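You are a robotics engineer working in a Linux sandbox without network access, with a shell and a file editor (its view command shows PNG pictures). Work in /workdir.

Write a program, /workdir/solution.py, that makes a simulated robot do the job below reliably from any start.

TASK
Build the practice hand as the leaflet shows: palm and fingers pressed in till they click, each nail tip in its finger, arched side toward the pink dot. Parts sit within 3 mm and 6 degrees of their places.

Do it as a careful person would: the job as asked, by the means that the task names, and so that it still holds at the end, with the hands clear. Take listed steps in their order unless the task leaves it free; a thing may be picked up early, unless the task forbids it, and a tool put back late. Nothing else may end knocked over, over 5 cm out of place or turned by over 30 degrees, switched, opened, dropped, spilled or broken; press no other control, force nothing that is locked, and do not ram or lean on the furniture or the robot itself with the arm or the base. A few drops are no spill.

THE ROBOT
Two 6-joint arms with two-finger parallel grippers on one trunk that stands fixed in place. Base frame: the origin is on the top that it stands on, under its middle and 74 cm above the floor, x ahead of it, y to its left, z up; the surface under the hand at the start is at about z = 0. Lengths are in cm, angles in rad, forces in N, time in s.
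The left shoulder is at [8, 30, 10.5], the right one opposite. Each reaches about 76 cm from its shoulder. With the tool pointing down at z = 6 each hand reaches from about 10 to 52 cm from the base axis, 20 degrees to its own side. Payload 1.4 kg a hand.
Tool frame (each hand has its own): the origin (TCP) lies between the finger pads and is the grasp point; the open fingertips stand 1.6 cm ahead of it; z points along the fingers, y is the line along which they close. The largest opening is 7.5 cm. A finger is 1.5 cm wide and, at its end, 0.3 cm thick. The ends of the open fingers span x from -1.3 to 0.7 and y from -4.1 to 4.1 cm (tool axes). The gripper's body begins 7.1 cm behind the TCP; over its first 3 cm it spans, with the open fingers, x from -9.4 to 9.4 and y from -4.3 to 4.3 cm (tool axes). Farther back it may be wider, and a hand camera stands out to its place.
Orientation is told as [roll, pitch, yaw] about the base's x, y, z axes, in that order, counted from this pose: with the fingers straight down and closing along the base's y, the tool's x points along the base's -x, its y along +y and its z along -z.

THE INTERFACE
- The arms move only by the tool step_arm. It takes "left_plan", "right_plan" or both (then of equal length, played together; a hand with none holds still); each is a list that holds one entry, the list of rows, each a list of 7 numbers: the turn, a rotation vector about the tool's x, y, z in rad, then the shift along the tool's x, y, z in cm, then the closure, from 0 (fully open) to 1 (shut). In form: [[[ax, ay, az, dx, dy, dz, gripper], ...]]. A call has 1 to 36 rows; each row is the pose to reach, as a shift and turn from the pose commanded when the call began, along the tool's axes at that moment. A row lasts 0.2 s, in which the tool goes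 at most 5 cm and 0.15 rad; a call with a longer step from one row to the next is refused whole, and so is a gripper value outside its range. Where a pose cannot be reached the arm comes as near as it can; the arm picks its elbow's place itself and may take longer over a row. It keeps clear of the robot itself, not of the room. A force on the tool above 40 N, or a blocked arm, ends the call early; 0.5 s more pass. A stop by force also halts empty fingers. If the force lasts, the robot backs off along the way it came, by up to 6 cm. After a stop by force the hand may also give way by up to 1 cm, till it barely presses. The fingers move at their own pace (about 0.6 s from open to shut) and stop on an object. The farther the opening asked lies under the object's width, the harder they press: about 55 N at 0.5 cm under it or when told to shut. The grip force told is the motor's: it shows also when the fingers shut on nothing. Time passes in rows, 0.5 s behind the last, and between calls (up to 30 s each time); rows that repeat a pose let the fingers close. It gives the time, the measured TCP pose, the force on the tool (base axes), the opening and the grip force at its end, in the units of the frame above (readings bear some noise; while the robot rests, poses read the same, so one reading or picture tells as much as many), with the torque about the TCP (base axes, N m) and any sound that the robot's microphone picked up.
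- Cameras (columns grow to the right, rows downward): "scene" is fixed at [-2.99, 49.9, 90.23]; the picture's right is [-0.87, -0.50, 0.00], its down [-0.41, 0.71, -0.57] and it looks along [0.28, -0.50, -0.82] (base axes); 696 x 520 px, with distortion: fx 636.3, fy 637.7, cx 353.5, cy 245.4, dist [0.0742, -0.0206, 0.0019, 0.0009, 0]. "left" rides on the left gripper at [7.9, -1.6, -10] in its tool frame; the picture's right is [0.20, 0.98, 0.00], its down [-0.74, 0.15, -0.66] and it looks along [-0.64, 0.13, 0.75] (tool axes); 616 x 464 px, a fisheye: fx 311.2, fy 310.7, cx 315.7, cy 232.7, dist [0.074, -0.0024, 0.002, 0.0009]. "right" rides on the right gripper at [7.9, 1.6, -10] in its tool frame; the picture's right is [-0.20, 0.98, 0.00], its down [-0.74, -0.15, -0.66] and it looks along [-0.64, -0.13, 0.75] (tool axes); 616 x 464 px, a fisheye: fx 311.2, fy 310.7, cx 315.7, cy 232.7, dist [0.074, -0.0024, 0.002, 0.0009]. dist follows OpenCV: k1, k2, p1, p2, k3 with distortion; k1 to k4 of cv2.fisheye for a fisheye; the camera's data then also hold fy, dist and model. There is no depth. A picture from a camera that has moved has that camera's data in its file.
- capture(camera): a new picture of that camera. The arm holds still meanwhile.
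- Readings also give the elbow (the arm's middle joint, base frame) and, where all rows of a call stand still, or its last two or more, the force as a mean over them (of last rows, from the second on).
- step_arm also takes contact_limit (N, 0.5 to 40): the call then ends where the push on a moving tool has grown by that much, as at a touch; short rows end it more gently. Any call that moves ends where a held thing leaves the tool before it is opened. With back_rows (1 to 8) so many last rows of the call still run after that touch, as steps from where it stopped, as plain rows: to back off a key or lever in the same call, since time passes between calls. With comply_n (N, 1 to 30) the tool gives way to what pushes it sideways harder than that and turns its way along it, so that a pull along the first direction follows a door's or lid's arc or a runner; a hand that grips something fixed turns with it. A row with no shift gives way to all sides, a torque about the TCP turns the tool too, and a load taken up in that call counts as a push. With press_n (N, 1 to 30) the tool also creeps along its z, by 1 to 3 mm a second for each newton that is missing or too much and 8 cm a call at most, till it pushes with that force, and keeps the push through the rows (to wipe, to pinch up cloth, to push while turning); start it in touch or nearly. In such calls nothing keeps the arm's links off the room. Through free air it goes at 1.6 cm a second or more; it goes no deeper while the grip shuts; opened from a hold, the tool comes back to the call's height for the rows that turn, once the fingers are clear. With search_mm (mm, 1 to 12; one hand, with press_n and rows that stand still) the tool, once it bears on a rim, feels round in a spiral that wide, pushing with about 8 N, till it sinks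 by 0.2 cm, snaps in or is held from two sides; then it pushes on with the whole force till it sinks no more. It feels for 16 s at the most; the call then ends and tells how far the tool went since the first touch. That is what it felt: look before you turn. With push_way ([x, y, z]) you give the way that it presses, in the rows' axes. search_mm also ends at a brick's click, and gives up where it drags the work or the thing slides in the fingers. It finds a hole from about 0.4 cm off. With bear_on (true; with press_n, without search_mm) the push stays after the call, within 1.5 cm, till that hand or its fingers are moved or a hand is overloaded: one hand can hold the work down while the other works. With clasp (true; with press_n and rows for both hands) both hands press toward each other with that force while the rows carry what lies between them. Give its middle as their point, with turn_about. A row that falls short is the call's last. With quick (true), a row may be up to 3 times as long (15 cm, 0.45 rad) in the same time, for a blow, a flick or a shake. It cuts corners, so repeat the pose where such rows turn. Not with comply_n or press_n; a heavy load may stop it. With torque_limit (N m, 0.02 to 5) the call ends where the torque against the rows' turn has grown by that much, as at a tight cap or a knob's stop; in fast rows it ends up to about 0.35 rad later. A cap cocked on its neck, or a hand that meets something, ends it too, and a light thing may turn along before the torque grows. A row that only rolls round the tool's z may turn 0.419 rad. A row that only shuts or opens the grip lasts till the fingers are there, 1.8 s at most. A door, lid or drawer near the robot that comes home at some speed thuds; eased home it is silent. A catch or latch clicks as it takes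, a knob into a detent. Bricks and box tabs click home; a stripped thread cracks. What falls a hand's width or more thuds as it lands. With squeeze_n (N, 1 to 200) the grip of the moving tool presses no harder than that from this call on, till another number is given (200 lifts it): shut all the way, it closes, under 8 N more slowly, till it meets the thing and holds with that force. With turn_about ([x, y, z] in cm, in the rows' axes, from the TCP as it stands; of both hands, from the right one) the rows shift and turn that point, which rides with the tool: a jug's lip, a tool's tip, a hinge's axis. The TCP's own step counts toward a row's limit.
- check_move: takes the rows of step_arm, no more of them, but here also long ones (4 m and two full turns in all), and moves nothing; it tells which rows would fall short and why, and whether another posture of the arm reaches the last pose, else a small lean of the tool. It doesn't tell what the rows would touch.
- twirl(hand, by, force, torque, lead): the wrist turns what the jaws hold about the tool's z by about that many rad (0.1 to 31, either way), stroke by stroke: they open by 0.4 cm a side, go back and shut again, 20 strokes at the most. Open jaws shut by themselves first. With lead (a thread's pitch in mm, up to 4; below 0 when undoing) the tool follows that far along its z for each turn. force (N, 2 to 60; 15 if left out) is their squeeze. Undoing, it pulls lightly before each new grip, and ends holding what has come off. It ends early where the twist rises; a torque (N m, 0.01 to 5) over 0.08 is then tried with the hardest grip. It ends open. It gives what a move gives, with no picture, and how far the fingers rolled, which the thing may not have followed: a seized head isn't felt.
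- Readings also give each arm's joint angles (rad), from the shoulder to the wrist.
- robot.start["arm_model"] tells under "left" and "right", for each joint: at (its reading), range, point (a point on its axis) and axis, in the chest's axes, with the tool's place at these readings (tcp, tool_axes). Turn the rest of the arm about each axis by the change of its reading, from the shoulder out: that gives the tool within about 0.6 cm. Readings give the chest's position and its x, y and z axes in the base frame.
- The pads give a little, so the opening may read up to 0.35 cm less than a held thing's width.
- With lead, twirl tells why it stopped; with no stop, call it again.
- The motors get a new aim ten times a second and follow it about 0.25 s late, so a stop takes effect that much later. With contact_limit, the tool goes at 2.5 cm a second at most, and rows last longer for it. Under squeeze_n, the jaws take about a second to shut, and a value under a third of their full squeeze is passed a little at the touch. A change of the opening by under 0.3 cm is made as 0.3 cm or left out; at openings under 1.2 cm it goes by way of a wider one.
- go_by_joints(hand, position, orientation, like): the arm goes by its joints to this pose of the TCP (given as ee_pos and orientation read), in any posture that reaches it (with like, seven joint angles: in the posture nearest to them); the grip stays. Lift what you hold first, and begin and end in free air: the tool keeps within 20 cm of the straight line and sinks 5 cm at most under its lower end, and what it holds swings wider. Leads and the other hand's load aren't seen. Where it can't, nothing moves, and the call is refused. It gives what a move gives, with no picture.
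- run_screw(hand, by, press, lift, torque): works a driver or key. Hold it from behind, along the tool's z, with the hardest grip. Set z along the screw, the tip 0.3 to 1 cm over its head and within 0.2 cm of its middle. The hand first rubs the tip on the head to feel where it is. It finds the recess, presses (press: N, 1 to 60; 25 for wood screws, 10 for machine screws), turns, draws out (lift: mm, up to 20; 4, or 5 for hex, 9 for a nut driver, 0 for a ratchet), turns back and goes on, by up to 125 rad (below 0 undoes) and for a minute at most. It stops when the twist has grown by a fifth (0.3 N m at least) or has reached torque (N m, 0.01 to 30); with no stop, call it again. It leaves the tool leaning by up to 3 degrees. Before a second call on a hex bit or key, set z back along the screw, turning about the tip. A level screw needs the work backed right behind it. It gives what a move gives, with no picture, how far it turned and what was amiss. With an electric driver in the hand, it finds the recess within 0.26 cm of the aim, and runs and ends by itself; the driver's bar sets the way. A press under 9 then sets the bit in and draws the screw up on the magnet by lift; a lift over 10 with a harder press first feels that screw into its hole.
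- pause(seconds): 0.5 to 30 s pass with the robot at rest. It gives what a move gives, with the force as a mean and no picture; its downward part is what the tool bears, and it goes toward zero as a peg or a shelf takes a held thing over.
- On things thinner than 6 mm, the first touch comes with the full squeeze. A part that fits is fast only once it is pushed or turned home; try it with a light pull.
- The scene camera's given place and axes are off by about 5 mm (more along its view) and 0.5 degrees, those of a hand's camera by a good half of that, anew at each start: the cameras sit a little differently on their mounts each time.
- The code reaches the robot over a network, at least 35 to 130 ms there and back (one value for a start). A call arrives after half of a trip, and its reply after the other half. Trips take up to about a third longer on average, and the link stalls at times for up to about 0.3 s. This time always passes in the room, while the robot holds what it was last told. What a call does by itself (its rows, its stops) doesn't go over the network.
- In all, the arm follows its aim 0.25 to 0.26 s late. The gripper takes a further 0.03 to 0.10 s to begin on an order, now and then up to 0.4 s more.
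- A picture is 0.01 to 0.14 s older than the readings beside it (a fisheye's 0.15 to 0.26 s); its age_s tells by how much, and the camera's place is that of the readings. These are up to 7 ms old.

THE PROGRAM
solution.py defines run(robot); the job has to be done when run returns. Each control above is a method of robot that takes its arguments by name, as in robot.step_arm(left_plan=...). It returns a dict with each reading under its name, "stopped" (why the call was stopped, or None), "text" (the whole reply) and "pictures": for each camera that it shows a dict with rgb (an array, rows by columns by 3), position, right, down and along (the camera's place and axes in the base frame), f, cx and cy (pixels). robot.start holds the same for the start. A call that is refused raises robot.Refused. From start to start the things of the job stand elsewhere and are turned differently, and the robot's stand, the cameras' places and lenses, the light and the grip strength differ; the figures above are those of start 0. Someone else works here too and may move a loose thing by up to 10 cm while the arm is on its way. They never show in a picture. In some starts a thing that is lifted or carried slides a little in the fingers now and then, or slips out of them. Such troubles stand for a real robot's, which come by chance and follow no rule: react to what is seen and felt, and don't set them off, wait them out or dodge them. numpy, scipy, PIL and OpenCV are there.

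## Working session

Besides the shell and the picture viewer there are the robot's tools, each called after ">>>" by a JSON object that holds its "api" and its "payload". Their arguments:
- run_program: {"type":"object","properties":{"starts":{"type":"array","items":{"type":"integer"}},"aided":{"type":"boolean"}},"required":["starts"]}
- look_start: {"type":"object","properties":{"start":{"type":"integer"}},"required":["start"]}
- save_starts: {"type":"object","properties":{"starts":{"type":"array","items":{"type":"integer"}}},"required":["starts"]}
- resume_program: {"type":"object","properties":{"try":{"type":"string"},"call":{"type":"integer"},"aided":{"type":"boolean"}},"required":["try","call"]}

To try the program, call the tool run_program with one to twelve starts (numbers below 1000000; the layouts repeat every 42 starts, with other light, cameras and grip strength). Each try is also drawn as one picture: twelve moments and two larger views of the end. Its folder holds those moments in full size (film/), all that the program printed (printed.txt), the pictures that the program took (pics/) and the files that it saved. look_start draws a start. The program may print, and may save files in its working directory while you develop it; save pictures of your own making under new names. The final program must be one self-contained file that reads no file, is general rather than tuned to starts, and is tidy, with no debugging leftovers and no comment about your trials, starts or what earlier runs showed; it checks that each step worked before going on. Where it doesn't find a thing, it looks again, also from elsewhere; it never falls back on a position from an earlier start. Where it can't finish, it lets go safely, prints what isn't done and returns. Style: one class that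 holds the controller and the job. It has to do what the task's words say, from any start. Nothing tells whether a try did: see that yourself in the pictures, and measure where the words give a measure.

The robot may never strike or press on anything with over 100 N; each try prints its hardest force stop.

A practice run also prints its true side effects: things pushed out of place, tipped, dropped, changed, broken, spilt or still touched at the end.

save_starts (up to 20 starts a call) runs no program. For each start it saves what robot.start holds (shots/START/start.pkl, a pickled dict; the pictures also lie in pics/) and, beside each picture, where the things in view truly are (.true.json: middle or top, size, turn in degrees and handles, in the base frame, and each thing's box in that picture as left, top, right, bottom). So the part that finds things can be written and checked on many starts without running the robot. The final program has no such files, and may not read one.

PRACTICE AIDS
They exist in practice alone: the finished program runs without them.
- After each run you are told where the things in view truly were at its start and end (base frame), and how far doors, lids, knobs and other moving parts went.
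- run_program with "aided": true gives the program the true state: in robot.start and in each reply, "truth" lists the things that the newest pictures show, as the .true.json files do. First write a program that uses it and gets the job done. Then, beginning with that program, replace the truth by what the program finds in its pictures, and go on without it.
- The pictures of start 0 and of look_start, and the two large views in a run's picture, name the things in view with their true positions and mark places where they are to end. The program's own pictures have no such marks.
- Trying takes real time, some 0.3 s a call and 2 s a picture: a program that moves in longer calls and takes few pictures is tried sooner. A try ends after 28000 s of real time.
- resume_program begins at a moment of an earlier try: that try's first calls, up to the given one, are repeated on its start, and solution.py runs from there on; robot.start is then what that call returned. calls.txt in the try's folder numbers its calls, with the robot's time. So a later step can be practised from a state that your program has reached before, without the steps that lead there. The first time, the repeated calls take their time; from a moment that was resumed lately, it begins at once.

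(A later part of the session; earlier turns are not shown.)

```bash
cd /workdir/dev; cat p70_hands.py p80_job.py
```

```text
    # ------------------------------------------------------------ taking and handing over

    def close_in(self, arm, part, hold):
        """Brings the jaws to a hold on a part, by sight."""
        def tool(back=0.0):
            return self.where(part) @ hold.T @ shift(0, 0, -back)

        subject = part.parent if getattr(part.parent, "name", "").endswith("rack") else part
        eyes = [arm, part.parent] if self.is_arm(part.parent) else [arm]
        self.ready_jaws(arm, hold.opening)
        self.travel(arm, self.joints_for(arm, tool(4)), [self.joints_for(arm, tool())])
        if not (self.study(eyes, subject, self.family(part), SLIGHT)
                and (self.shows(part) or self.recognise(self.fit.pics, part, self.family(part), UNSEATED, [JARRED] * 12))):
            subject.sure = False
            raise Trouble(f"the {part.name} isn't where it was")
        subject.sure = True
        self.check_roll(subject)
        if self.room(arm, self.joints_for(arm, tool()), [part]) < -0.25:
            raise Trouble(f"no room for the jaws at the {part.name}")
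        flip, trim = pose(rx(np.pi)), np.zeros(3)
        run = self.run_up(arm, tool(2.2) @ flip, flip, oval(1, 1, 0, count=600))
        for start, back, near, strokes in ((3.2, 2.2, 0.4, 3), (2.2, 0, 0.2, 4)):
            for _ in range(strokes):
                self.peck(arm, np.array([tool(start), tool(back)]) @ shift(*trim), run)
                self.settle()
                miss = app(inv(tool(back)), self.where(arm)[:3, 3])
                print('   close_in miss', back, miss * 10)  # DEV
                trim -= 0.75 * miss * (1 if back or miss[2] > -0.5 else np.array([1, 1, 0]))
                if norm(miss) < near and abs(miss @ tool()[2, :3]) < 0.7 * near or norm(miss) > 3:
                    break
            if norm(miss) > 1.75 * near:
                self.glide(arm, tool(4))
                raise Trouble(f"the jaws don't get to the {part.name}")

    def grasp(self, arm, part, hold):
        T = inv(self.where(arm)) @ self.where(part)
        arm.closure = 1.0
        for squeeze, rows in ((5, 7), (hold.squeeze, 3)):
            self.play({arm.name: [arm.aim] * rows}, squeeze_n=squeeze)
        print('   grasp width', arm.opening, hold.width)  # DEV
        if not max(hold.width - 0.7, EMPTY) < arm.opening < hold.width + 0.4:
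            (part.parent or part).sure = False
            self.release(arm, hold.opening)
            raise Trouble(f"the jaws didn't close on the {part.name}")
        self.put(part, arm, shift(0, -app(T, hold.point)[1], 0) @ T, IN_SEAT)
        self.loosen(part, self.in_hand(part))
        arm.held, arm.hold = part, hold

    def release(self, arm, opening):
        """Opens the jaws and draws them back."""
        arm.held = arm.hold = None
        self.set_jaws(arm, opening)
        self.glide(arm, self.where(arm) @ shift(0, 0, -4))

    @staticmethod
    def in_hand(part, slide=1, pivot=1, twisted=1):
        """How far a held part may have slid, pivoted and twisted between the pads."""
        into = adjoint(inv(part.T) @ shift(0.05, 0, 0.85))
        return into @ np.diag(np.square([0.15 * slide, 0.08, 0.15 * slide, 0.045 * twisted, 0.09 * pivot, 0.045 * twisted])) @ into.T

    def check_held(self, eyes, part, about=()):
        """Sees how a part sits in the jaws, where it may have slid; a nail held flat shows only to the other hand."""
        if part.parent.hold.width < 0.5 and len(eyes) == 1:
            return
        wider = [self.in_hand(part, 2, 4, 1), self.in_hand(part, 3, 2, 4)] * 14
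        if not self.study(eyes, part, about, self.in_hand(part), wider):
            part.unseen += 1
            self.things["stand"].sure &= not about
            raise Trouble(f"the {part.name} doesn't show in the jaws")
        part.unseen = 0
        self.check_roll(part)

    def pick(self, arm, part, hold):
        place = SEATS[part.name]
        rise = 0.4 + (place.depth if part.parent is self.things[place.base] else PEG)
        part.missed += 1
        self.close_in(arm, part, hold)
        self.grasp(arm, part, hold)
        part.clicked, part.pushed, part.unseen, part.missed = False, 0, 0, 0
        self.glide(arm, shift(0, 0, rise) @ self.where(arm), pace=0.1)
        self.glide(arm, shift(0, 0, 2) @ self.where(arm))
        self.check_held([arm], part)

    def present_hold(self, arm):
        return SimpleNamespace(**dict(vars(arm.hold), T=inv(arm.held.T)))

    def hand_over(self, giver, plan):
        part, taker = giver.held, self.other(giver)
        self.travel(giver, self.joints_for(giver, plan.place @ plan.given.T))
        self.check_held([giver], part)
        self.close_in(taker, part, plan.taken)
        self.grasp(taker, part, plan.taken)
        self.release(giver, plan.given.opening)
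        self.check_held([taker, giver], part)

    def lay_down(self, arm):
        """Sets the held part down on a free spot of the table."""
        part, hold = arm.held, self.present_hold(arm)
        for slant in (0.0, 0.3, 1.2):
            rest = self.resting_place(arm, part, hold, slant)
            if rest is not None:
                break
        else:
            raise Trouble(f"no way to set the {part.name} down")
        self.travel(arm, self.joints_for(arm, shift(0, 0, 4) @ rest @ hold.T))
        self.glide(arm, shift(0, 0, -0.3) @ rest @ hold.T, pace=0.12)
        self.settle()
        rest[:2, 3] = self.where(part)[:2, 3]
        self.lay_found(part, rest, 0.4, 0.05)
        part.sure = False
        if slant or part.unseen:
            self.lose(part)
        self.release(arm, hold.opening)

    def shove(self, part):
        """Pushes a part that can't be taken as it lies."""
        plan, part.missed = part.parent is None and self.plan_shove(part), 0
        if not plan:
            raise Trouble(f"no way to take the {part.name}", 3)
        print('shove', plan.arm.name, '%.1f' % plan.cost, plan.stroke, fmt(twist(inv(self.where(part)) @ plan.after)))  # DEV
        self.close_in(plan.arm, part, plan.hold)
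        end = shift(*plan.stroke) @ self.where(plan.arm)
        self.lay_found(part, plan.after, 1.0, 0.2)
        part.sure = False
        self.glide(plan.arm, end, pace=0.12)
        self.glide(plan.arm, shift(*-unit(plan.stroke)) @ end, shift(*(4 * Z - unit(plan.stroke))) @ end)
        self.ready_jaws(plan.arm, FULL_OPENING)

    # ------------------------------------------------------------ seating

    def run_up(self, arm, top, held, aside):
        """A joint motion to lead into a stroke down the z of `top`, so that no joint sticks or turns back in it."""
        ends = self.joints_for(arm, top @ np.array([np.eye(4), shift(0, 0, -1)]) @ held)
        offsets = self.rng.uniform(-1, 1, (600, 6)) * [0.25, 0.25, 0.5, 0.04, 0.04, 0.06]
        offsets[:, :3] += 0.55 * aside + 1.3 * Z
        runs, slope = ends[0] - self.joints_for(arm, top @ nudge(offsets) @ held), ends[1] - ends[0]
        along = np.where(abs(slope) > 0.003, runs * np.sign(slope), abs(runs))
        merit = np.minimum(along / [0.012, 0.02, 0.02, 0.02, 0.02, 0.02], 1).sum(1)
        merit += 100 * np.minimum(margin(ends[0] - runs) - 0.02, 0) + 8 * np.minimum(self.room(arm, ends[0] - runs) - 0.4, 0)
        return runs[merit.argmax()]

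    def peck(self, arm, tools, run):
        """One smooth stroke through two tool poses, after drawing back by the run-up."""
        lag = np.where(run < 0, *self.lags(arm, arm.q))
        top, bottom = self.joints_for(arm, tools, lag)
        back = np.linspace(arm.q, top, 3)[1:].tolist() + np.linspace(top, top - run, 4)[1:].tolist()
        stroke = np.linspace(top, bottom, max(5, int(3.5 * norm(tools[1, :3, 3] - tools[0, :3, 3]))))[1:]
        rows = np.vstack([back, top - run, np.linspace(top - run, top, 7)[1:], stroke, bottom])
        return self.play({arm.name: np.vstack([self.led(arm, rows[:6]), rows[6:] + lag])})

    def offset(self, part):
        return twist(inv(self.seat_pose(part)) @ self.where(part))

    def is_in(self, part):
        offset = self.offset(part)
        return offset[2] < SEATS[part.name].depth - 0.3 and norm(offset[:2]) < 0.33

    def is_askew(self, part):
        """Whether a part stands in its seat in a way that pressing doesn't mend."""
        return abs(self.offset(part)[5]) > 0.5

    def wriggle(self, arm, part):
        """Bears lightly on a part that has caught the rim of its seat, and turns it to and fro till it slips in."""
        start = self.where(part)
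        give = self.pushing(arm, arm.q, start[:3, 3], -3 * Z)
        for before, after in zip((0, 1, -1, 2, -2, 3), (1, -1, 2, -2, 3, -3)):
            tools = start @ pose(rz(0.05 * np.linspace(before, after, 5)[1:])) @ inv(part.T)
            self.play({arm.name: np.clip(self.led(arm, self.joints_for(arm, tools)) + give, LOW, HIGH)})
            print('   wriggle', after, fmt(self.offset(part) - SEATS[part.name].depth * np.eye(6)[2]))  # DEV
            if self.is_in(part) or norm(self.offset(part)[:2]) > 0.3:
                break

    def square_up(self, arm, part):
        """Turns a part that stands in its seat to the middle of its play."""
        turned = pose(rz(-np.clip(self.offset(part)[5], -0.05, 0.05) * np.linspace(0.25, 1, 4)))
        self.follow({arm.name: self.joints_for(arm, self.where(part) @ turned @ inv(part.T))}, 0.12, learn=False)
        print('   square', fmt(self.offset(part)))  # DEV

    def enter(self, arm, part, eyes):
        """Pecks at a seat till the part is in its mouth, correcting by sight after each stroke."""
        place, trim, aloft = SEATS[part.name], np.zeros(6), True
        about = self.family(self.things[place.base])
        mouth = shift(0, 0, place.depth)
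        run = self.run_up(arm, self.seat_pose(part) @ mouth, inv(part.T), place.aside)
        for attempt in range(10):
            heights, front = ((0.8, 0.4), 2 * place.lean) if aloft else ((0.25, -0.65), 0)
            around = 0.05 * np.sqrt(max(attempt - 3, 0)) * (rz(2.4 * attempt) @ X)
            frames = self.seat_pose(part) @ mouth @ pose(None, np.outer(heights, Z) - front * Y + around)
            self.peck(arm, frames @ nudge(trim) @ shift(0, 0 if aloft else place.lean, 0) @ inv(part.T), run)
            self.settle()
            miss = twist(inv(frames[1]) @ self.where(part))
            self.recognise([self.capture(eye.name) for eye in eyes], part, about, self.in_hand(part))
            offset = self.offset(part) - twist(mouth)
            print('   peck', attempt, 'miss', fmt(miss), 'off', fmt(offset))  # DEV
            if not aloft and not self.is_in(part) and offset[2] < -0.06 and norm(offset[:2]) < 0.15:
                self.wriggle(arm, part)
            if self.is_in(part):
                return
            if offset[2] > (1.6 if aloft else 0.6) or norm(trim[:3]) > 2.5 or (aloft and attempt == 3):
                break
            trim -= 0.7 * miss * (1 if aloft else np.array([1, 1, 0, 0, 0, 0.5]))
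            aloft &= norm(miss[:3]) > 0.5
        self.glide(arm, shift(0, 0, 2.5) @ self.where(arm))
        raise Trouble(f"the {part.name} doesn't go into its place")

    def press(self, arm, tool, point, forces):
        """Bears down on a point in ever harder pulses, till a click is heard or the tool slides past its due pose."""
        q, self.sounds = self.joints_for(arm, tool), []
        give, most = self.pushing(arm, q, point, -Z), LONGEST_LEAD / self.compliance(arm, q, point)
        for force in np.unique(np.minimum(forces, most)):
            pulse = np.r_[np.arange(2, force - 2, 3.5), force, force - 1, force, np.arange(force - 3, 2, -4.5), 2, 2]
            whole = self.play({arm.name: np.clip(q + pulse[:, None] * give, LOW, HIGH)})
            print('   press %.0f' % force, 'c %.2f' % (24 / most), (self.where(arm) - tool)[:3, 3] * 10, self.sounds)  # DEV
            if "snap" in self.sounds or not whole or (tool - self.where(arm))[2, 3] > 0.45:
                break

    def clicked(self):
        return [sound for sound in self.sounds if sound != "thud"][-1:] == ["snap"]

    def insert(self, arm):
        part, other = arm.held, self.other(arm)
        place = SEATS[part.name]
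        base = self.things[place.base]
        turned = part.kind.turns[self.place_costs(arm, part, [self.present_hold(arm)]).argmin()]
        self.reframe(part, inv(turned))

        def tool(height, aside=0.0, yaw=0.0):
            return self.seat_pose(part) @ pose(rz(yaw), height * Z + aside * place.aside) @ inv(part.T)

        way = self.joints_for(arm, np.array([tool(place.depth + 2.3, 1.5), tool(place.depth), tool(0), tool(0) @ shift(0, 0, -4)]))
        self.travel(arm, way[0], way)
        mouth = self.seat_pose(part) @ shift(0, 0, place.depth)
        points = app(mouth, np.stack(grid([-0.6, 0.6], [-0.5], [0.1, 0.8, 1.5]), -1))
        own = unit((tool(place.depth) @ self.cameras[arm.name].T)[:3, 3] - mouth[:3, 3])
        for reach in ((11, 20), (20, 28)):
            if self.watch(other, points, reach, (0.15, 0.9), [part], self.arm_balls(arm, way),
                          lambda ways: norm(np.cross(ways, own)) - 0.5 * ways @ mouth[:3, 1]):
                break
        eyes, about = [arm, other], self.family(base)
        self.check_held(eyes, part, about)
        if not self.shows(base):
            self.things["stand"].sure = False
            raise Trouble(f"the {base.name} isn't where it was")
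        self.glide(arm, tool(place.depth + 1.5, 0.5))
        self.sounds, part.maybe_seated = [], True
        self.enter(arm, part, eyes)
        for attempt in range(3):
            height, yaw = self.offset(part)[[2, 5]]
            ease = 0.2 * (attempt > 0 and height < place.depth - 0.8)
            self.follow({arm.name: self.line(arm, tool(height + ease, 0, yaw), tool(-0.3, 0, yaw))}, 0.12, learn=False)
            self.study(eyes, part, about, self.in_hand(part))
            print('   down', fmt(self.offset(part)))  # DEV
            if self.offset(part)[2] < 0.4:
                break
        height = self.offset(part)[2]
        if not self.is_in(part) or (part.kind.tamps and height > 0.4):
            self.glide(arm, shift(0, 0, place.depth + 2 - height) @ self.where(arm))
            raise Trouble(f"the {part.name} doesn't slide into its place")
        if abs(self.offset(part)[5]) > 0.017 and not self.clicked() and not part.kind.tamps:
            self.square_up(arm, part)
        if place.clicks and not self.clicked():
            self.press(arm, shift(0, 0, -height) @ self.where(arm), self.seat_pose(part)[:3, 3], GRIP_FORCES)
        self.put(part, base, place.T, UNSEATED)
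        self.release(arm, arm.hold.opening)
        self.settle()
        self.judge([self.capture(eye.name) for eye in eyes], part, height)

    def judge(self, pics, part, highest):
        """Sees whether a part is in its seat, how high it stands there, and whether it is home."""
        place, heights = SEATS[part.name], np.arange(0, max(highest, 0) + 0.25, 0.35)
        base, merits = self.things[place.base], []
        for height in heights:
            self.put(part, base, place.T @ shift(0, 0, height), UNSEATED)
            merits.append(self.quality(self.match(pics, self.family(part)), part) if len(heights) > 1 else 1)
        self.put(part, base, place.T @ shift(0, 0, heights[np.argmax(merits)]), UNSEATED)
        if not self.recognise(pics, part, self.family(part), UNSEATED):
            self.lose(part)
            raise Trouble(f"the {part.name} doesn't show in its place")
        offset = self.offset(part)
        print('   released', fmt(offset), self.sounds)  # DEV
        part.sure, part.clicked = True, self.clicked() or (part.clicked and "pop" not in self.sounds)
        part.home = part.clicked if place.clicks else offset[2] < 0.15
        part.home &= norm(offset[:3]) < 0.3 and norm(offset[3:5]) < 0.1 and (part.clicked or not self.is_askew(part))
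        part.home &= not part.kind.tamps or (part.pushed > 0 and offset[3] < 0.026)
        if part.home:
            self.put(part, base, place.T, IN_SEAT)
        else:
            self.check_roll(part)

    def inspect_seat(self, part):
        """Takes a fresh look at a part's seat, with a free hand."""
        place, seat = SEATS[part.name], self.seat_pose(part)
        family = self.family(self.things[place.base])
        pic = self.look_at(app(seat, part.kind.balls[:, :3]), (14, 24), (0.1, 0.6), family,
                           lambda ways: 1.5 * (place.lean > 0) * abs(ways @ seat[:3, 0]) - ways @ seat[:3, 1])
        if pic is None:
            raise Trouble(f"no view of the {part.name}'s place")
        self.judge([pic], part, place.depth)

    def tamp(self, arm, part, push):
        """Eases a nail back against its bed, which stands it upright and square."""
        face, held, trim = self.seat_pose(part) @ push.face, shift(0, 0, -HOVER) @ inv(push.face) @ push.T, np.zeros(3)
        run = self.run_up(arm, face @ shift(0, 0, HOVER), held, np.zeros(3))
        for gap in (0.3, -0.15, -0.15):
            self.peck(arm, face @ pose(None, np.outer((gap + HOVER, gap), Z) + trim) @ held, run)
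            self.settle()
            miss = (inv(face) @ self.where(arm) @ inv(held))[:3, 3] - gap * Z
            print('   tamp', gap, miss * 10)  # DEV
            if gap < 0 and miss[2] < 0.15:
                break
            trim -= 0.7 * miss
        self.glide(arm, face @ shift(0, 0, 0.3) @ held, pace=0.03)

    def push_home(self, part):
        """Presses with shut jaws on the top of a part that stands in its seat, or on the front of a nail that is down."""
        place, height = SEATS[part.name], self.offset(part)[2]
        pushes = part.kind.tamps if part.kind.tamps and height < 0.15 else part.kind.pushes
        costs = {hand: self.push_costs(arm, part, pushes) for hand, arm in self.arms.items()}
        arm = self.arms[min(costs, key=lambda hand: costs[hand].min())]
        if not np.isfinite(costs[arm.name].min()):
            part.pushed, part.sure = part.pushed + 1, False
            raise Trouble(f"no way to press on the {part.name}")
        push = pushes[costs[arm.name].argmin()]
        print('   push', arm.name, '%.1f' % costs[arm.name].min(), push.T[:3, 2], push.T[:3, 0])  # DEV
        self.close_in(arm, part, push)
        part.pushed, part.sure, face = part.pushed + 1, False, self.where(part) @ push.face
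        if pushes is part.kind.tamps:
            self.tamp(arm, part, push)
        else:
            tool = shift(0, 0, -HOVER - height) @ self.where(part) @ push.T
            self.follow({arm.name: self.line(arm, tool)}, 0.1, learn=False)
            self.press(arm, tool, face[:3, 3], TOP_FORCES if place.clicks else (4,))
        clear = shift(*1.5 * face[:3, 2]) @ self.where(arm)
        self.glide(arm, clear, clear @ shift(0, 0, -3))
        self.inspect_seat(part)

    # ------------------------------------------------------------ the job

    def advance(self, part):
        """Does the next thing that brings a part nearer to its place."""
        if not self.things["stand"].sure:
            return self.locate(self.things["stand"])
        if self.is_arm(part.parent):
            arm, hold = part.parent, self.present_hold(part.parent)
            if part.unseen >= 3:
                return self.lay_down(arm)
            cost = self.place_costs(arm, part, [hold]).min()
            plan = cost > 5.5 and self.plan_handover(arm, part, [hold], np.zeros(1))
            print('held %.1f' % cost, plan and '%.1f' % plan.cost)  # DEV
            if plan and plan.cost < cost:
                self.shunned.append((arm, self.seat_pose(part) @ hold.T))
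                return self.hand_over(arm, plan)
            return self.insert(arm) if cost < 9 else self.lay_down(arm)
        base = self.things[SEATS[part.name].base]
        if part.parent is base and not part.sure:
            return self.inspect_seat(part)
        if part.parent is base and (part.clicked or (part.pushed < 3 and not self.is_askew(part))):
            return self.push_home(part)
        if not self.is_found(part) and part.maybe_seated:
            part.maybe_seated = False
            return self.inspect_seat(part)
        if part.parent is not base and not (self.is_found(part) and (part.parent or part).sure):
            self.locate(part)
        choice = self.choose_pick(part)
        if choice.hold is None or (part.missed >= 3 and part.parent is None):
            return self.shove(part)
        print('pick', part.name, choice.arm.name, '%.1f' % choice.cost, 'tool z', choice.hold.T[:3, 2], 'y', choice.hold.T[:3, 1])  # DEV
        return self.pick(choice.arm, part, choice.hold)

    def mount(self, part):
        tries, self.sounds, self.shunned = TRIES, [], []
        while tries > 0:
            tries -= 1
            try:
                self.advance(part)
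            except Trouble as trouble:
                print(f"{part.name}: {trouble}")
                tries -= trouble.weight - 1
                self.shunned += [(arm, self.where(arm)) for arm in self.arms.values()]
            if part.home:
                return
        raise Trouble(f"the {part.name} couldn't be put in its place")

    def stand_clear(self):
        """Sets down what is still held, and takes both hands away from the work."""
        for _ in range(3):
            for arm in self.arms.values():
                try:
                    if arm.held is not None:
                        self.lay_down(arm)
                    self.park(arm)
                except Trouble as trouble:
                    print(trouble)

    def build(self):
        try:
            self.survey()
            self.checkpoint('survey')  # DEV
            for name in SEATS:
                self.mount(self.things[name])
                self.checkpoint(name)  # DEV
            for name in STEPS[-1]:  # a last look at each nail, which also shows that its finger still stands
                self.things[name].home = self.things[name].sure = False
                self.mount(self.things[name])
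        except Trouble as trouble:
            print(trouble)
        self.stand_clear()
        missing = [name for name in SEATS if not self.things[name].home]
        print("Not done: " + ", ".join(missing) if missing else "The hand is built.")


def run(robot):
    HandBuilder(robot).build()
```

```bash
cd /workdir/dev; cat p22_space.py p25_parts.py
```

```text
# ---------------------------------------------------------------- free space
# The robot and what it holds are balls (rows of x, y, z, radius); the room is prisms.


def prism(half, centre=(0, 0, 0), radius=0.0, R=None):
    """A box whose upright edges are rounded."""
    return SimpleNamespace(T=pose(R, centre), half=np.array(half, float), radius=radius)


def placed(prisms, T):
    return [SimpleNamespace(T=T @ s.T, half=s.half, radius=s.radius) for s in prisms]


def distance(solid, points):
    p = abs((points - solid.T[:3, 3]) @ solid.T[:3, :3]) - solid.half
    x, y, z = p[..., 0] + solid.radius, p[..., 1] + solid.radius, p[..., 2]
    flat = np.hypot(np.maximum(x, 0), np.maximum(y, 0)) + np.minimum(np.maximum(x, y), 0) - solid.radius
    return np.hypot(np.maximum(flat, 0), np.maximum(z, 0)) + np.minimum(np.maximum(flat, z), 0)


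def filled(prisms):
    """Balls that roughly fill the given prisms."""
    balls = []
    for s in prisms:
        r = s.half.min()
        axes = [np.linspace(r - h, h - r, 1 + int(np.ceil(1.5 * (h - r) / max(r, 0.4)))) for h in s.half]
        points = app(s.T, np.stack(grid(*axes), -1))
        balls.append(np.c_[points, np.maximum(-distance(s, points), 0.1)])
    return np.vstack(balls)


def carried(T, balls):
    points = app(T, balls[:, :3])
    return np.concatenate([points, np.broadcast_to(balls[:, 3:], points.shape[:-1] + (1,))], -1)


def jaw_balls(opening):
    balls = []
    for z, low, inner, outer, count in ((1.3, -0.7, 0, 0.3, 3), (0.9, -1.08, 0, 0.38, 2), (0.5, -1.45, 0, 0.45, 3),
                                        (0.05, -1.83, 0.02, 0.52, 2), (-0.4, -2.2, 0.05, 0.6, 4),
                                        (-0.9, -2.65, 0.08, 0.72, 2), (-1.4, -3.1, 0.1, 0.85, 4), (-2.1, -3.7, 0.15, 1.1, 2),
                                        (-2.8, -4.3, 0.2, 1.4, 4), (-4.4, -5.8, 0.25, 2.1, 4), (-6.4, -8.8, 0.3, 2.8, 4)):
        r = (outer - inner) / 2
        balls += [[x, side * (opening / 2 + inner + r), z, r]
                  for x in np.linspace(low + r, 0.7 - r, count) for side in (-1, 1)]
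    return np.array(balls)


def gripper_balls(hand, *openings):
    body = [[x, y, -8.7, 2.4] for x in (-7, -4.3, -1.4) for y in (-3, 0, 3)]
    motor = [[-4.4, 0, -12.5, 3.6], [-4.4, 0, -16.6, 4.0]]
    camera = [[x, -0.2 * x * SIDE[hand], z, r] for x, z, r in ((1, -14, 1.5), (4.5, -12.7, 1.5), (8.2, -10.9, 2))]
    return np.vstack([*map(jaw_balls, openings), body, motor, camera])


def link_balls(hand, q):
    _, p, axes = chain(hand, q)
    upper, elbow, pitch, wrist = (p[..., k, :] for k in (1, 2, 3, 4))
    along, side = unit(pitch - elbow), axes[..., 2, :]
    crook = elbow + 1.4 * along + 5.8 * np.cross(along, side)
    fork = elbow + 4.5 * along + 3.8 * np.cross(along, side)
    centres = ([upper + (elbow - upper) * t for t in (0, 0.2, 0.4, 0.6, 0.8, 1)] + [fork - 3.2 * side, fork + 3.2 * side]
               + [crook + (pitch - crook) * t for t in (0.05, 0.25, 0.45, 0.65, 0.83, 1)]
               + [wrist + 5.5 * axes[..., 4, :], (pitch + wrist) / 2 + 4 * axes[..., 4, :]])
    radii = [5.3, 4.5, 4, 4, 4.5, 5.4, 4.8, 4.8, 4.5, 4.2, 4.2, 4, 4, 4.6, 4.3, 3.3]
    centres = np.stack(centres, -2)
    return np.concatenate([centres, np.broadcast_to(np.c_[radii], centres.shape[:-1] + (1,))], -1)


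def gap_to_prisms(balls, prisms, far=6.0):
    """The least gap for each set of balls, told exactly where it is under `far`."""
    flat = balls.reshape(-1, 4)
    gaps = np.full(len(flat), far)
    low = flat[:, 2] - flat[:, 3]
    for s in prisms:
        extent = abs(s.T[:3, :3]) @ s.half + far
        k = np.flatnonzero(low < s.T[2, 3] + extent[2])
        k = k[(abs(flat[k, :2] - s.T[:2, 3]) - flat[k, 3:] < extent[:2]).all(1)]
        gaps[k] = np.minimum(gaps[k], distance(s, flat[k, :3]) - flat[k, 3])
    return gaps.reshape(balls.shape[:-1]).min(-1)


def gap_to_balls(balls, others, far=6.0):
    flat = balls.reshape(-1, 4)
    gaps = np.full(len(flat), far)
    for ball in others:
        k = np.flatnonzero(abs(flat[:, 1] - ball[1]) - flat[:, 3] < ball[3] + far)
        gaps[k] = np.minimum(gaps[k], norm(flat[k, :3] - ball[:3]) - flat[k, 3] - ball[3])
    return gaps.reshape(balls.shape[:-1]).min(-1)


def gap_to_own_arm(balls, links):
    """The gap between a hand's balls and the upper part of its arm."""
    balls, upper = balls[..., None, :], links[..., None, :5, :]
    return (norm(balls[..., :3] - upper[..., :3]) - balls[..., 3] - upper[..., 3]).min((-1, -2))


def gap_to_table(balls):
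    return (balls[..., 2] - balls[..., 3]).min(-1)


ROBOT_BODY = [prism((5.3, 5.3, 4.5), (0, 0, 4.5), 5.3), prism((2.8, 2.8, 50), (-15, 0, 53), 2.8, ry(-0.31)),
              *[prism((4.2, 10.5, 0.9), (6, y, 0.9)) for y in (-30, 30)],
              *[prism((4.5, 4.5, 4), (6, y, 4), 4) for y in (-30, 30)]]
KEEP_OUT = [*ROBOT_BODY[:2], *[prism((4.2, 11.2, 3.15), (6, y, 3.15)) for y in (-30, 30)]]
FIXTURES = [*KEEP_OUT, prism((100, 10, 100), (40, -63, 50)), prism((10, 100, 100), (88, 0, 50))]
LOW_THINGS, LEAFLET_ZONE = prism((30, 60, 5), (46, 0, 5)), prism((20, 60, 15), (66, 0, 6), 0, ry(0.47))
CORNER_WALLS = [prism((10, 100, 100), rz(yaw) @ [74, 0, 50], 0, rz(yaw)) for yaw in (-np.pi / 4, np.pi / 4)]
BACK_WALL = prism((100, 10, 100), (0, 52, 50))  # as seen from the stand
OPEN_TABLE = np.array([33.0, 0, 0])
NOBODY = np.zeros((0, 4))
JAW_BALLS, BODY_BALLS, LINK_BALLS = len(jaw_balls(0)), len(gripper_balls("left")), len(link_balls("left", LOW))


def between(a, b, step=0.05):
    """Joint angles along the straight way from a to b, without a."""
    count = max(int(np.ceil(abs(b - a).max() / step)), 1)
    return a + (b - a) * np.arange(1, count + 1)[:, None] / count


def find_route(start, goal, room, likely, rng, wanted=2.3):
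    """Corners of a way through joint space; room(q) tells the gap that postures leave."""
    ends = np.array([start, goal])
    at_ends = np.minimum(room(ends), wanted) - 0.25

    def free(a, b):
        q = between(a, b, 0.04)
        need = np.minimum(at_ends + 6 * abs(q[:, None] - ends).max(-1), wanted).min(-1)
        return (room(q[::4]) >= need[::4]).all() and (room(q) >= need).all()

    if free(start, goal):
        return [goal]
    weights = np.array([1, 1, 1, 0.5, 0.5, 0.3])
    trees = [[(start, [])], [(goal, [])]]
    for attempt, spread in enumerate((0.0, 0.2, 0.35, 0.5, 0.7) + (0.15, 0.3, 0.5) * 4):
        seeds = np.array([q for q, _ in min(trees, key=len)]) if attempt > 4 else np.vstack([likely, ends, ends.mean(0)])
        vias = likely if spread == 0 else (
            seeds[rng.integers(len(seeds), size=150)] + rng.normal(0, spread, (150, 6)) * [0.6, 0.6, 0.6, 1, 1, 1])
        vias = np.clip(vias, LOW + 0.05, HIGH - 0.05)
        vias = vias[room(vias) >= wanted]
        for via in (vias if attempt > 4 else vias[np.argsort(norm((vias[:, None] - ends) * weights).sum(1))])[:16]:
            ways = []
            for tree in trees:
                near = sorted(tree[1:], key=lambda knot: norm((knot[0] - via) * weights))[:2]
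                way = next((path + [via] for q, path in tree[:1] + near if free(q, via)), None)
                if way:
                    tree.append((via, way))
                    ways.append(way)
            if len(ways) == 2:
                return ways[0] + ways[1][-2::-1] + [goal]
    return None


# ---------------------------------------------------------------- the parts
# A part's frame is the one it has in the built hand: z up from where it bears on the part below, -y
# toward the pink dot, the thumb at -x.

X, Y, Z = np.eye(3)
JAW_CORNERS = np.array([[0.69, 0, 1.46], [-0.59, 0, 1.46], [-2.93, 0, -1.19]])
DISC_TOP, POST_TOP, PEG, NAIL_BED, SLOT_Y, SLOT_DEPTH = 1.38, 7.5, 1.2, 1.4, -0.315, 0.9
HOVER = 0.5
NAIL_TONES = {"yellow": YELLOW, "teal": TEAL, "red": RED, "blue": BLUE, "purple": PURPLE}


def grips(point, down, closings, tilts, width, play, pad=0.85, reach=None, cost=0.0, squeeze=200):
    """Ways to hold a part.

    The jaws come along `down`, tilted about their closing line, and take the point `pad` ahead of the
    TCP. With `reach`, they go just that far beyond the point. They are opened by `play` more than `width`.
    """
    found, middle = [], np.array([0.05, 0, pad])
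    for closing in closings:
        for tilt in np.radians(tilts):
            R = np.c_[np.cross(closing, down), closing, down] @ ry(tilt)
            ahead = ((JAW_CORNERS - middle) @ R.T @ down).max()
            if reach is None or ahead < 1.35:
                at = point - R @ middle + (0 if reach is None else reach - ahead) * down
                found.append(SimpleNamespace(T=pose(R, at), width=width, opening=min(width + play, FULL_OPENING),
                                             point=np.array(point, float), cost=cost, squeeze=squeeze))
    return found


def pushes(face, edges, yaws):
    """Ways to bring shut jaws just over the origin of `face`, with a level edge of theirs that runs about along its y."""
    found = []
    for yaw in np.radians(yaws):
        for R, contact in edges:
            R = rz(yaw) @ DOWN @ R
            found.append(SimpleNamespace(T=face @ pose(R, HOVER * Z - R @ contact), width=0.0, opening=0.0,
                                         face=face, cost=3 * np.cos(yaw) ** 2))
    return found


def tip_edges(most):
    return [(rx(tilt), (0.05, 0.27 * np.sign(tilt), 1.46)) for tilt in np.radians(range(-most, most + 1, 10))]


def kind(mesh, prisms, tone=GREY, holds=(), rests=(np.eye(4),), turns=(np.eye(4),), top=(0, 0, 0)):
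    """A shape with the ways to hold it, the ways it can lie on the table and the turns that leave it alike."""
    on_top = holds and pushes(shift(*top), tip_edges(50) + [(ry(0.848), (-1.2, 0, 0.77))], range(0, 360, 15))
    return SimpleNamespace(mesh=mesh, prisms=prisms, balls=filled(prisms), tone=tone, holds=holds, rests=rests,
                           turns=turns, pushes=on_top, tamps=(), slot=None, rolls=False)


def stand_kind():
    disc = loft([oval(r, r, z, count=64) for r, z in ((6.2, 0), (6.2, 1.2), (6.05, 1.35))], GREY, np.pi)
    post = loft([rect(0.8, 0.5, 1.2), rect(0.8, 0.5, POST_TOP - 0.2), rect(0.6, 0.3, POST_TOP)], GREY, np.pi)
    return kind(join(disc, post, patch(oval(0.82, 0.82, 1.37, 0, -4.42), PINK)),
                [prism((6.2, 6.2, 0.68), (0, 0, 0.68), 6.2), prism((0.8, 0.5, 3.1), (0, 0, 4.4))])


def leaflet_kind():
    lean = rx(-0.47)
    return kind(moved(loft([rect(21, 0.1, 0), rect(21, 0.1, 29.7)], GREY), pose(lean)),
                [prism((21, 2, 14), lean @ [0, 1.8, 16], 0, lean), prism((21, 2, 2), (0, 2, 2)),
                 prism((21, 4, 12), (0, 16, 12))])


def rack_kind(a, b, top, hole, places):
    holes = [patch(rect(*hole, top + 0.01, x), WOOD) for x in places]
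    return kind(join(loft([rounded(a, b, 0.4, 0), rounded(a, b, 0.4, top)], WOOD), *holes),
                [prism((a, b, top / 2), (0, 0, top / 2), 0.4)], WOOD)


def ring_kind(a, b, height, tone):
    mesh = join(loft([oval(a, b, 0, count=40), oval(a, b, height, count=40)], tone),
                patch(rect(0.84, 0.54, height + 0.01), tone), patch(rect(0.84, 0.54, -0.01), tone, False))
    over = pose(rx(np.pi), (0, 0, height))
    holds = grips(0.3 * height * Z, -Z, (Y, -Y), range(-45, 46, 15), 2 * b, 2.0, reach=0.08)
    holds += grips(0.3 * height * Z, -Z, (X, -X), range(-45, 46, 15), 2 * a, 2.0, reach=0.08, cost=0.8)
    holds += [SimpleNamespace(**dict(vars(hold), T=over @ hold.T, point=app(over, hold.point))) for hold in holds]
    rests = [np.eye(4)]
    if height > 2:
        rests.append(pose(rx(np.pi / 2), (0, 0, b)))
        for side in (Y, -Y):
            holds += grips(height / 2 * Z + 1.2 * side, -side, (Z, -Z), (-30, 0, 30), height, 2.0, cost=1.0)
    return kind(mesh, [prism((a, b, height / 2), (0, 0, height / 2), b)], tone, holds, rests,
                [turned @ pose(rz(yaw)) for turned in (np.eye(4), over) for yaw in (0, np.pi)], (1.9, 0, height))


def palm_kind():
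    body = ((0, 2.8, 2, 2), (0.8, 2.99, 1.935, 2.13), (1.8, 3.53, 1.845, 2.4), (3, 3.98, 1.78, 2.62),
            (4.2, 4.29, 1.675, 2.95), (5.5, 4.43, 1.58, 3.2), (6.8, 4.52, 1.465, 3.63), (8, 4.385, 1.105, 4))
    stub = ((0.55, -2.33, 0.6, 0.75), (1.3, -3.26, 1.41, 1.36), (2, -4.315, 1.36, 1.5), (2.7, -5.225, 1.385, 1.4),
            (3.4, -5.66, 1.3, 1.29), (4.2, -6, 1.125, 1.115))
    mesh = join(loft([oval(a, b, z, power=power) for z, a, b, power in body], SKIN),
                loft([oval(a, b, z, x, count=20) for z, x, a, b in stub], SKIN, 1.0),
                *[patch(rect(0.477, 0.374, z + 0.01, x), SKIN) for x, z in ((-6, 4.2), (-3.3, 8), (-1.1, 8), (1.1, 8), (3.3, 8))],
                patch(rect(0.826, 0.526, -0.01), SKIN, False))
    prisms = [prism((3.2, 1.9, 1), (0, 0, 1), 1.8), prism((4.2, 1.75, 1.5), (0, 0, 3.5), 1.4),
              prism((4.5, 1.5, 1.5), (0, 0, 6.5), 0.9), prism((1, 1.4, 1.6), (-4.5, 0, 2.2), 0.9, ry(-0.9)),
              prism((1.2, 1.2, 0.6), (-5.9, 0, 3.6), 1.2)]
    holds = grips((0, 0, 6.2), -Z, (Y, -Y), range(-60, 61, 15), 3.0, 2.4, pad=0.3)
    holds += grips((0, 0, 1.0), Z, (Y, -Y), range(-45, 46, 15), 3.9, 2.4, pad=0.3, cost=0.5)
    inward, _, across = ry(0.25).T  # lying flat, it is taken between its top and the underside of the thumb's stub
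    for tilt in range(-90, 91, 10):
        holds += grips((-4.364, 0, 4.79), inward, (across, -across), [tilt], 6.85, 1.0, 0.4, 0.7, 1.2 * np.cos(np.radians(tilt)))
    rests = [pose(rx(side * 1.655), (0, 0, 2.02)) for side in (1, -1)] + [np.eye(4), pose(rx(np.pi), (0, 0, 8))]
    return kind(mesh, prisms, SKIN, holds, rests, top=(0, 0, 8))


def digit_kind(length, lean=0.0):
    """A finger; the thumb's tip stands `lean` to the side of its peg."""
    ledge = length - NAIL_BED

    def bow(z):
        return lean * np.sin(np.pi / 2 * min(z / (0.8 * ledge), 1))

    levels = ((0, 0.8), (0.017, 0.925), (0.22, 0.868), (0.44, 0.888), (0.555, 0.928), (0.68, 0.876), (0.85, 0.895), (1, 0.875))
    rings = [oval(r, r, share * ledge, bow(share * ledge), count=24) for share, r in levels]
    for z, r in ((0.01, 0.875), (0.42, 0.885), (0.77, 0.838), (1.09, 0.672), (1.3, 0.415), (1.4, 0.15)):
        rings.append(np.maximum(oval(r, r, ledge + z, lean, count=24), [-9, -0.115, 0]))
    peg = loft([rect(0.33, 0.24, -PEG), rect(0.45, 0.358, 0.13 - PEG), rect(0.45, 0.358, 0)], GREY, np.pi)
    mesh = join(loft(rings, SKIN, 0.95), peg, patch(rect(0.635, 0.19, ledge + 0.02, lean, SLOT_Y), SKIN))
    prisms = [prism((0.45, 0.36, 0.6), (0, 0, -0.6)), prism((0.9, 0.9, 1), (bow(1), 0, 1), 0.9),
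              prism((0.9, 0.9, ledge / 2 - 1), (lean, 0, ledge / 2 + 1), 0.9),
              prism((0.7, 0.45, 0.6), (lean, 0.35, ledge + 0.6), 0.4)]
    around = rz(np.radians(range(0, 360, 15)))[:, :, 1]
    holds = []
    for pad, cost in ((0.5, 0.0), (1.0, 0.3)):
        holds += grips((lean, 0, ledge - 0.9), -Z, around, range(-90, 91, 15), 1.8, 1.5, pad, cost=cost)
    bent = ry(np.arctan(bow(1.5) - bow(0.5)))
    holds += grips((bow(1), 0, 1), bent @ Z, around @ bent.T, (-90, -75, -60, -45, 45, 60, 75, 90), 1.8, 1.5, 1.0, cost=0.8)
    for closing, width in ((X, 0.9), (Y, 0.72)):
        holds += grips((0, 0, -0.75), Z, (closing, -closing), range(-90, 46, 15), width, 1.8, 1.05, reach=0.45)
    rolls = (0.18, np.pi - 0.18, np.pi / 2) if lean else (np.pi,)
    rests = [pose(rx(np.pi / 2 - (0.062 if lean else 0)) @ rz(roll), (0, 0, 0.92)) for roll in rolls]
    digit = kind(mesh, prisms, SKIN, holds, rests, top=(lean, 0.1, length))
    digit.slot, digit.rolls = shift(lean, SLOT_Y, ledge - SLOT_DEPTH), not lean
    return digit


def nail_kind(tone):
    u = np.linspace(-1, 1, 7)
    rings = [np.vstack([np.c_[half * u, arch * u * u - 0.16, z + 0 * u], np.c_[half * u, arch * u * u - 0.14, z + 0 * u][::-1]])
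             for z, half, arch in ((0, 0.595, 0.3), (1.6, 0.585, 0.3), (2.3, 0.54, 0.3), (2.9, 0.465, 0.28), (3.52, 0.36, 0.23))]
    holds = grips((0, 0, 3.0), -Z, (Y, -Y), range(-90, 61, 5), 0.32, 1.3, reach=0.55, squeeze=15)
    holds += grips((0, 0.1, 2.9), -Z, (X, -X), range(-90, 61, 10), 1.0, 0.9, reach=0.55, cost=3.0, squeeze=8)
    holds += grips((0, 0, 0.5), Z, (Y, -Y), range(-60, 46, 15), 0.32, 1.3, reach=0.55, cost=1.0, squeeze=15)
    for side in (Y, -Y):
        holds += grips((0, 0, 0.8), side, (X, -X), (0,), 1.2, 1.5, reach=0.08, cost=1.0, squeeze=8)
    nail = kind(loft(rings, tone, 1.0), [prism((0.6, 0.16, 1.75), (0, 0, 1.75))], tone, holds,
                [pose(rx(side * np.pi / 2), (0, 0, 0.16)) for side in (1, -1)], top=(0, 0, 3.52))
    nail.prisms = [prism((0.6, 0.35, 1.75), (0, 0, 1.75))]  # too thick to pass between the balls of shut jaws
    nail.tamps = pushes(pose(np.c_[-Z, X, -Y], (0, -0.16, 1.75)), tip_edges(60), np.r_[45:136:15, 225:316:15])
    return nail


MEDIUM = digit_kind(7.1)
KINDS = {"stand": stand_kind(), "leaflet": leaflet_kind(),
         "finger rack": rack_kind(10.8, 2.4, 1.8, (0.52, 0.42), np.arange(-2, 3) * 4.2),
         "tip rack": rack_kind(8.8, 2.0, 1.33, (0.66, 0.22), np.arange(-2, 3) * 3.4),
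         "cuff": ring_kind(3.18, 2.38, 1.0, GOLD), "wrist piece": ring_kind(2.82, 2.01, 3.0, SKIN), "palm": palm_kind(),
         "index finger": MEDIUM, "middle finger": digit_kind(8.2), "ring finger": MEDIUM,
         "thumb": digit_kind(5.6, -1.1), "short finger": digit_kind(5.6),
         **{colour + " nail": nail_kind(tone) for colour, tone in NAIL_TONES.items()}}


def seat(base, T, depth, clicks=False, aside=-Y, lean=0.0):
    """Where a part goes on its base, how far it slides in, from which side it is brought there, and how
    far it leans on a wall that guides it."""
    return SimpleNamespace(base=base, T=T, depth=depth, clicks=clicks, aside=aside, lean=lean)


def post_seat(z, clicks=False):
    return seat("stand", shift(0, 0, DISC_TOP + z), POST_TOP - DISC_TOP - z, clicks)


# The leaflet's steps; within a step the order is free.
STEPS = [{"cuff": post_seat(0)}, {"wrist piece": post_seat(1)}, {"palm": post_seat(4, True)},
         {name + " finger": seat("palm", shift(x, 0, 8), PEG, True, X)
          for name, x in (("index", -3.3), ("middle", -1.1), ("ring", 1.1))},
         {"thumb": seat("palm", shift(-6, 0, 4.2), PEG, True),
          "short finger": seat("palm", shift(3.3, 0, 8), PEG, True, X)},
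         {colour + " nail": seat(digit, KINDS[digit].slot, SLOT_DEPTH, lean=0.12)
          for colour, digit in (("red", "thumb"), ("purple", "index finger"), ("yellow", "middle finger"),
                                ("teal", "ring finger"), ("blue", "short finger"))}]
SEATS = {name: place for step in STEPS for name, place in step.items()}
RACKED = {**{name + " finger": ("finger rack", shift(x, 0, 1.8)) for name, x in (("index", -4.2), ("ring", 4.2), ("middle", 8.4))},
          **{colour + " nail": ("tip rack", shift(3.4 * (k - 2), 0, 0.42)) for k, colour in enumerate(NAIL_TONES)}}
SUPPORTS = ("stand", "finger rack", "tip rack")
IN_SEAT = [0.04, 0.04, 0.02, 0.02, 0.02, 0.03]
```

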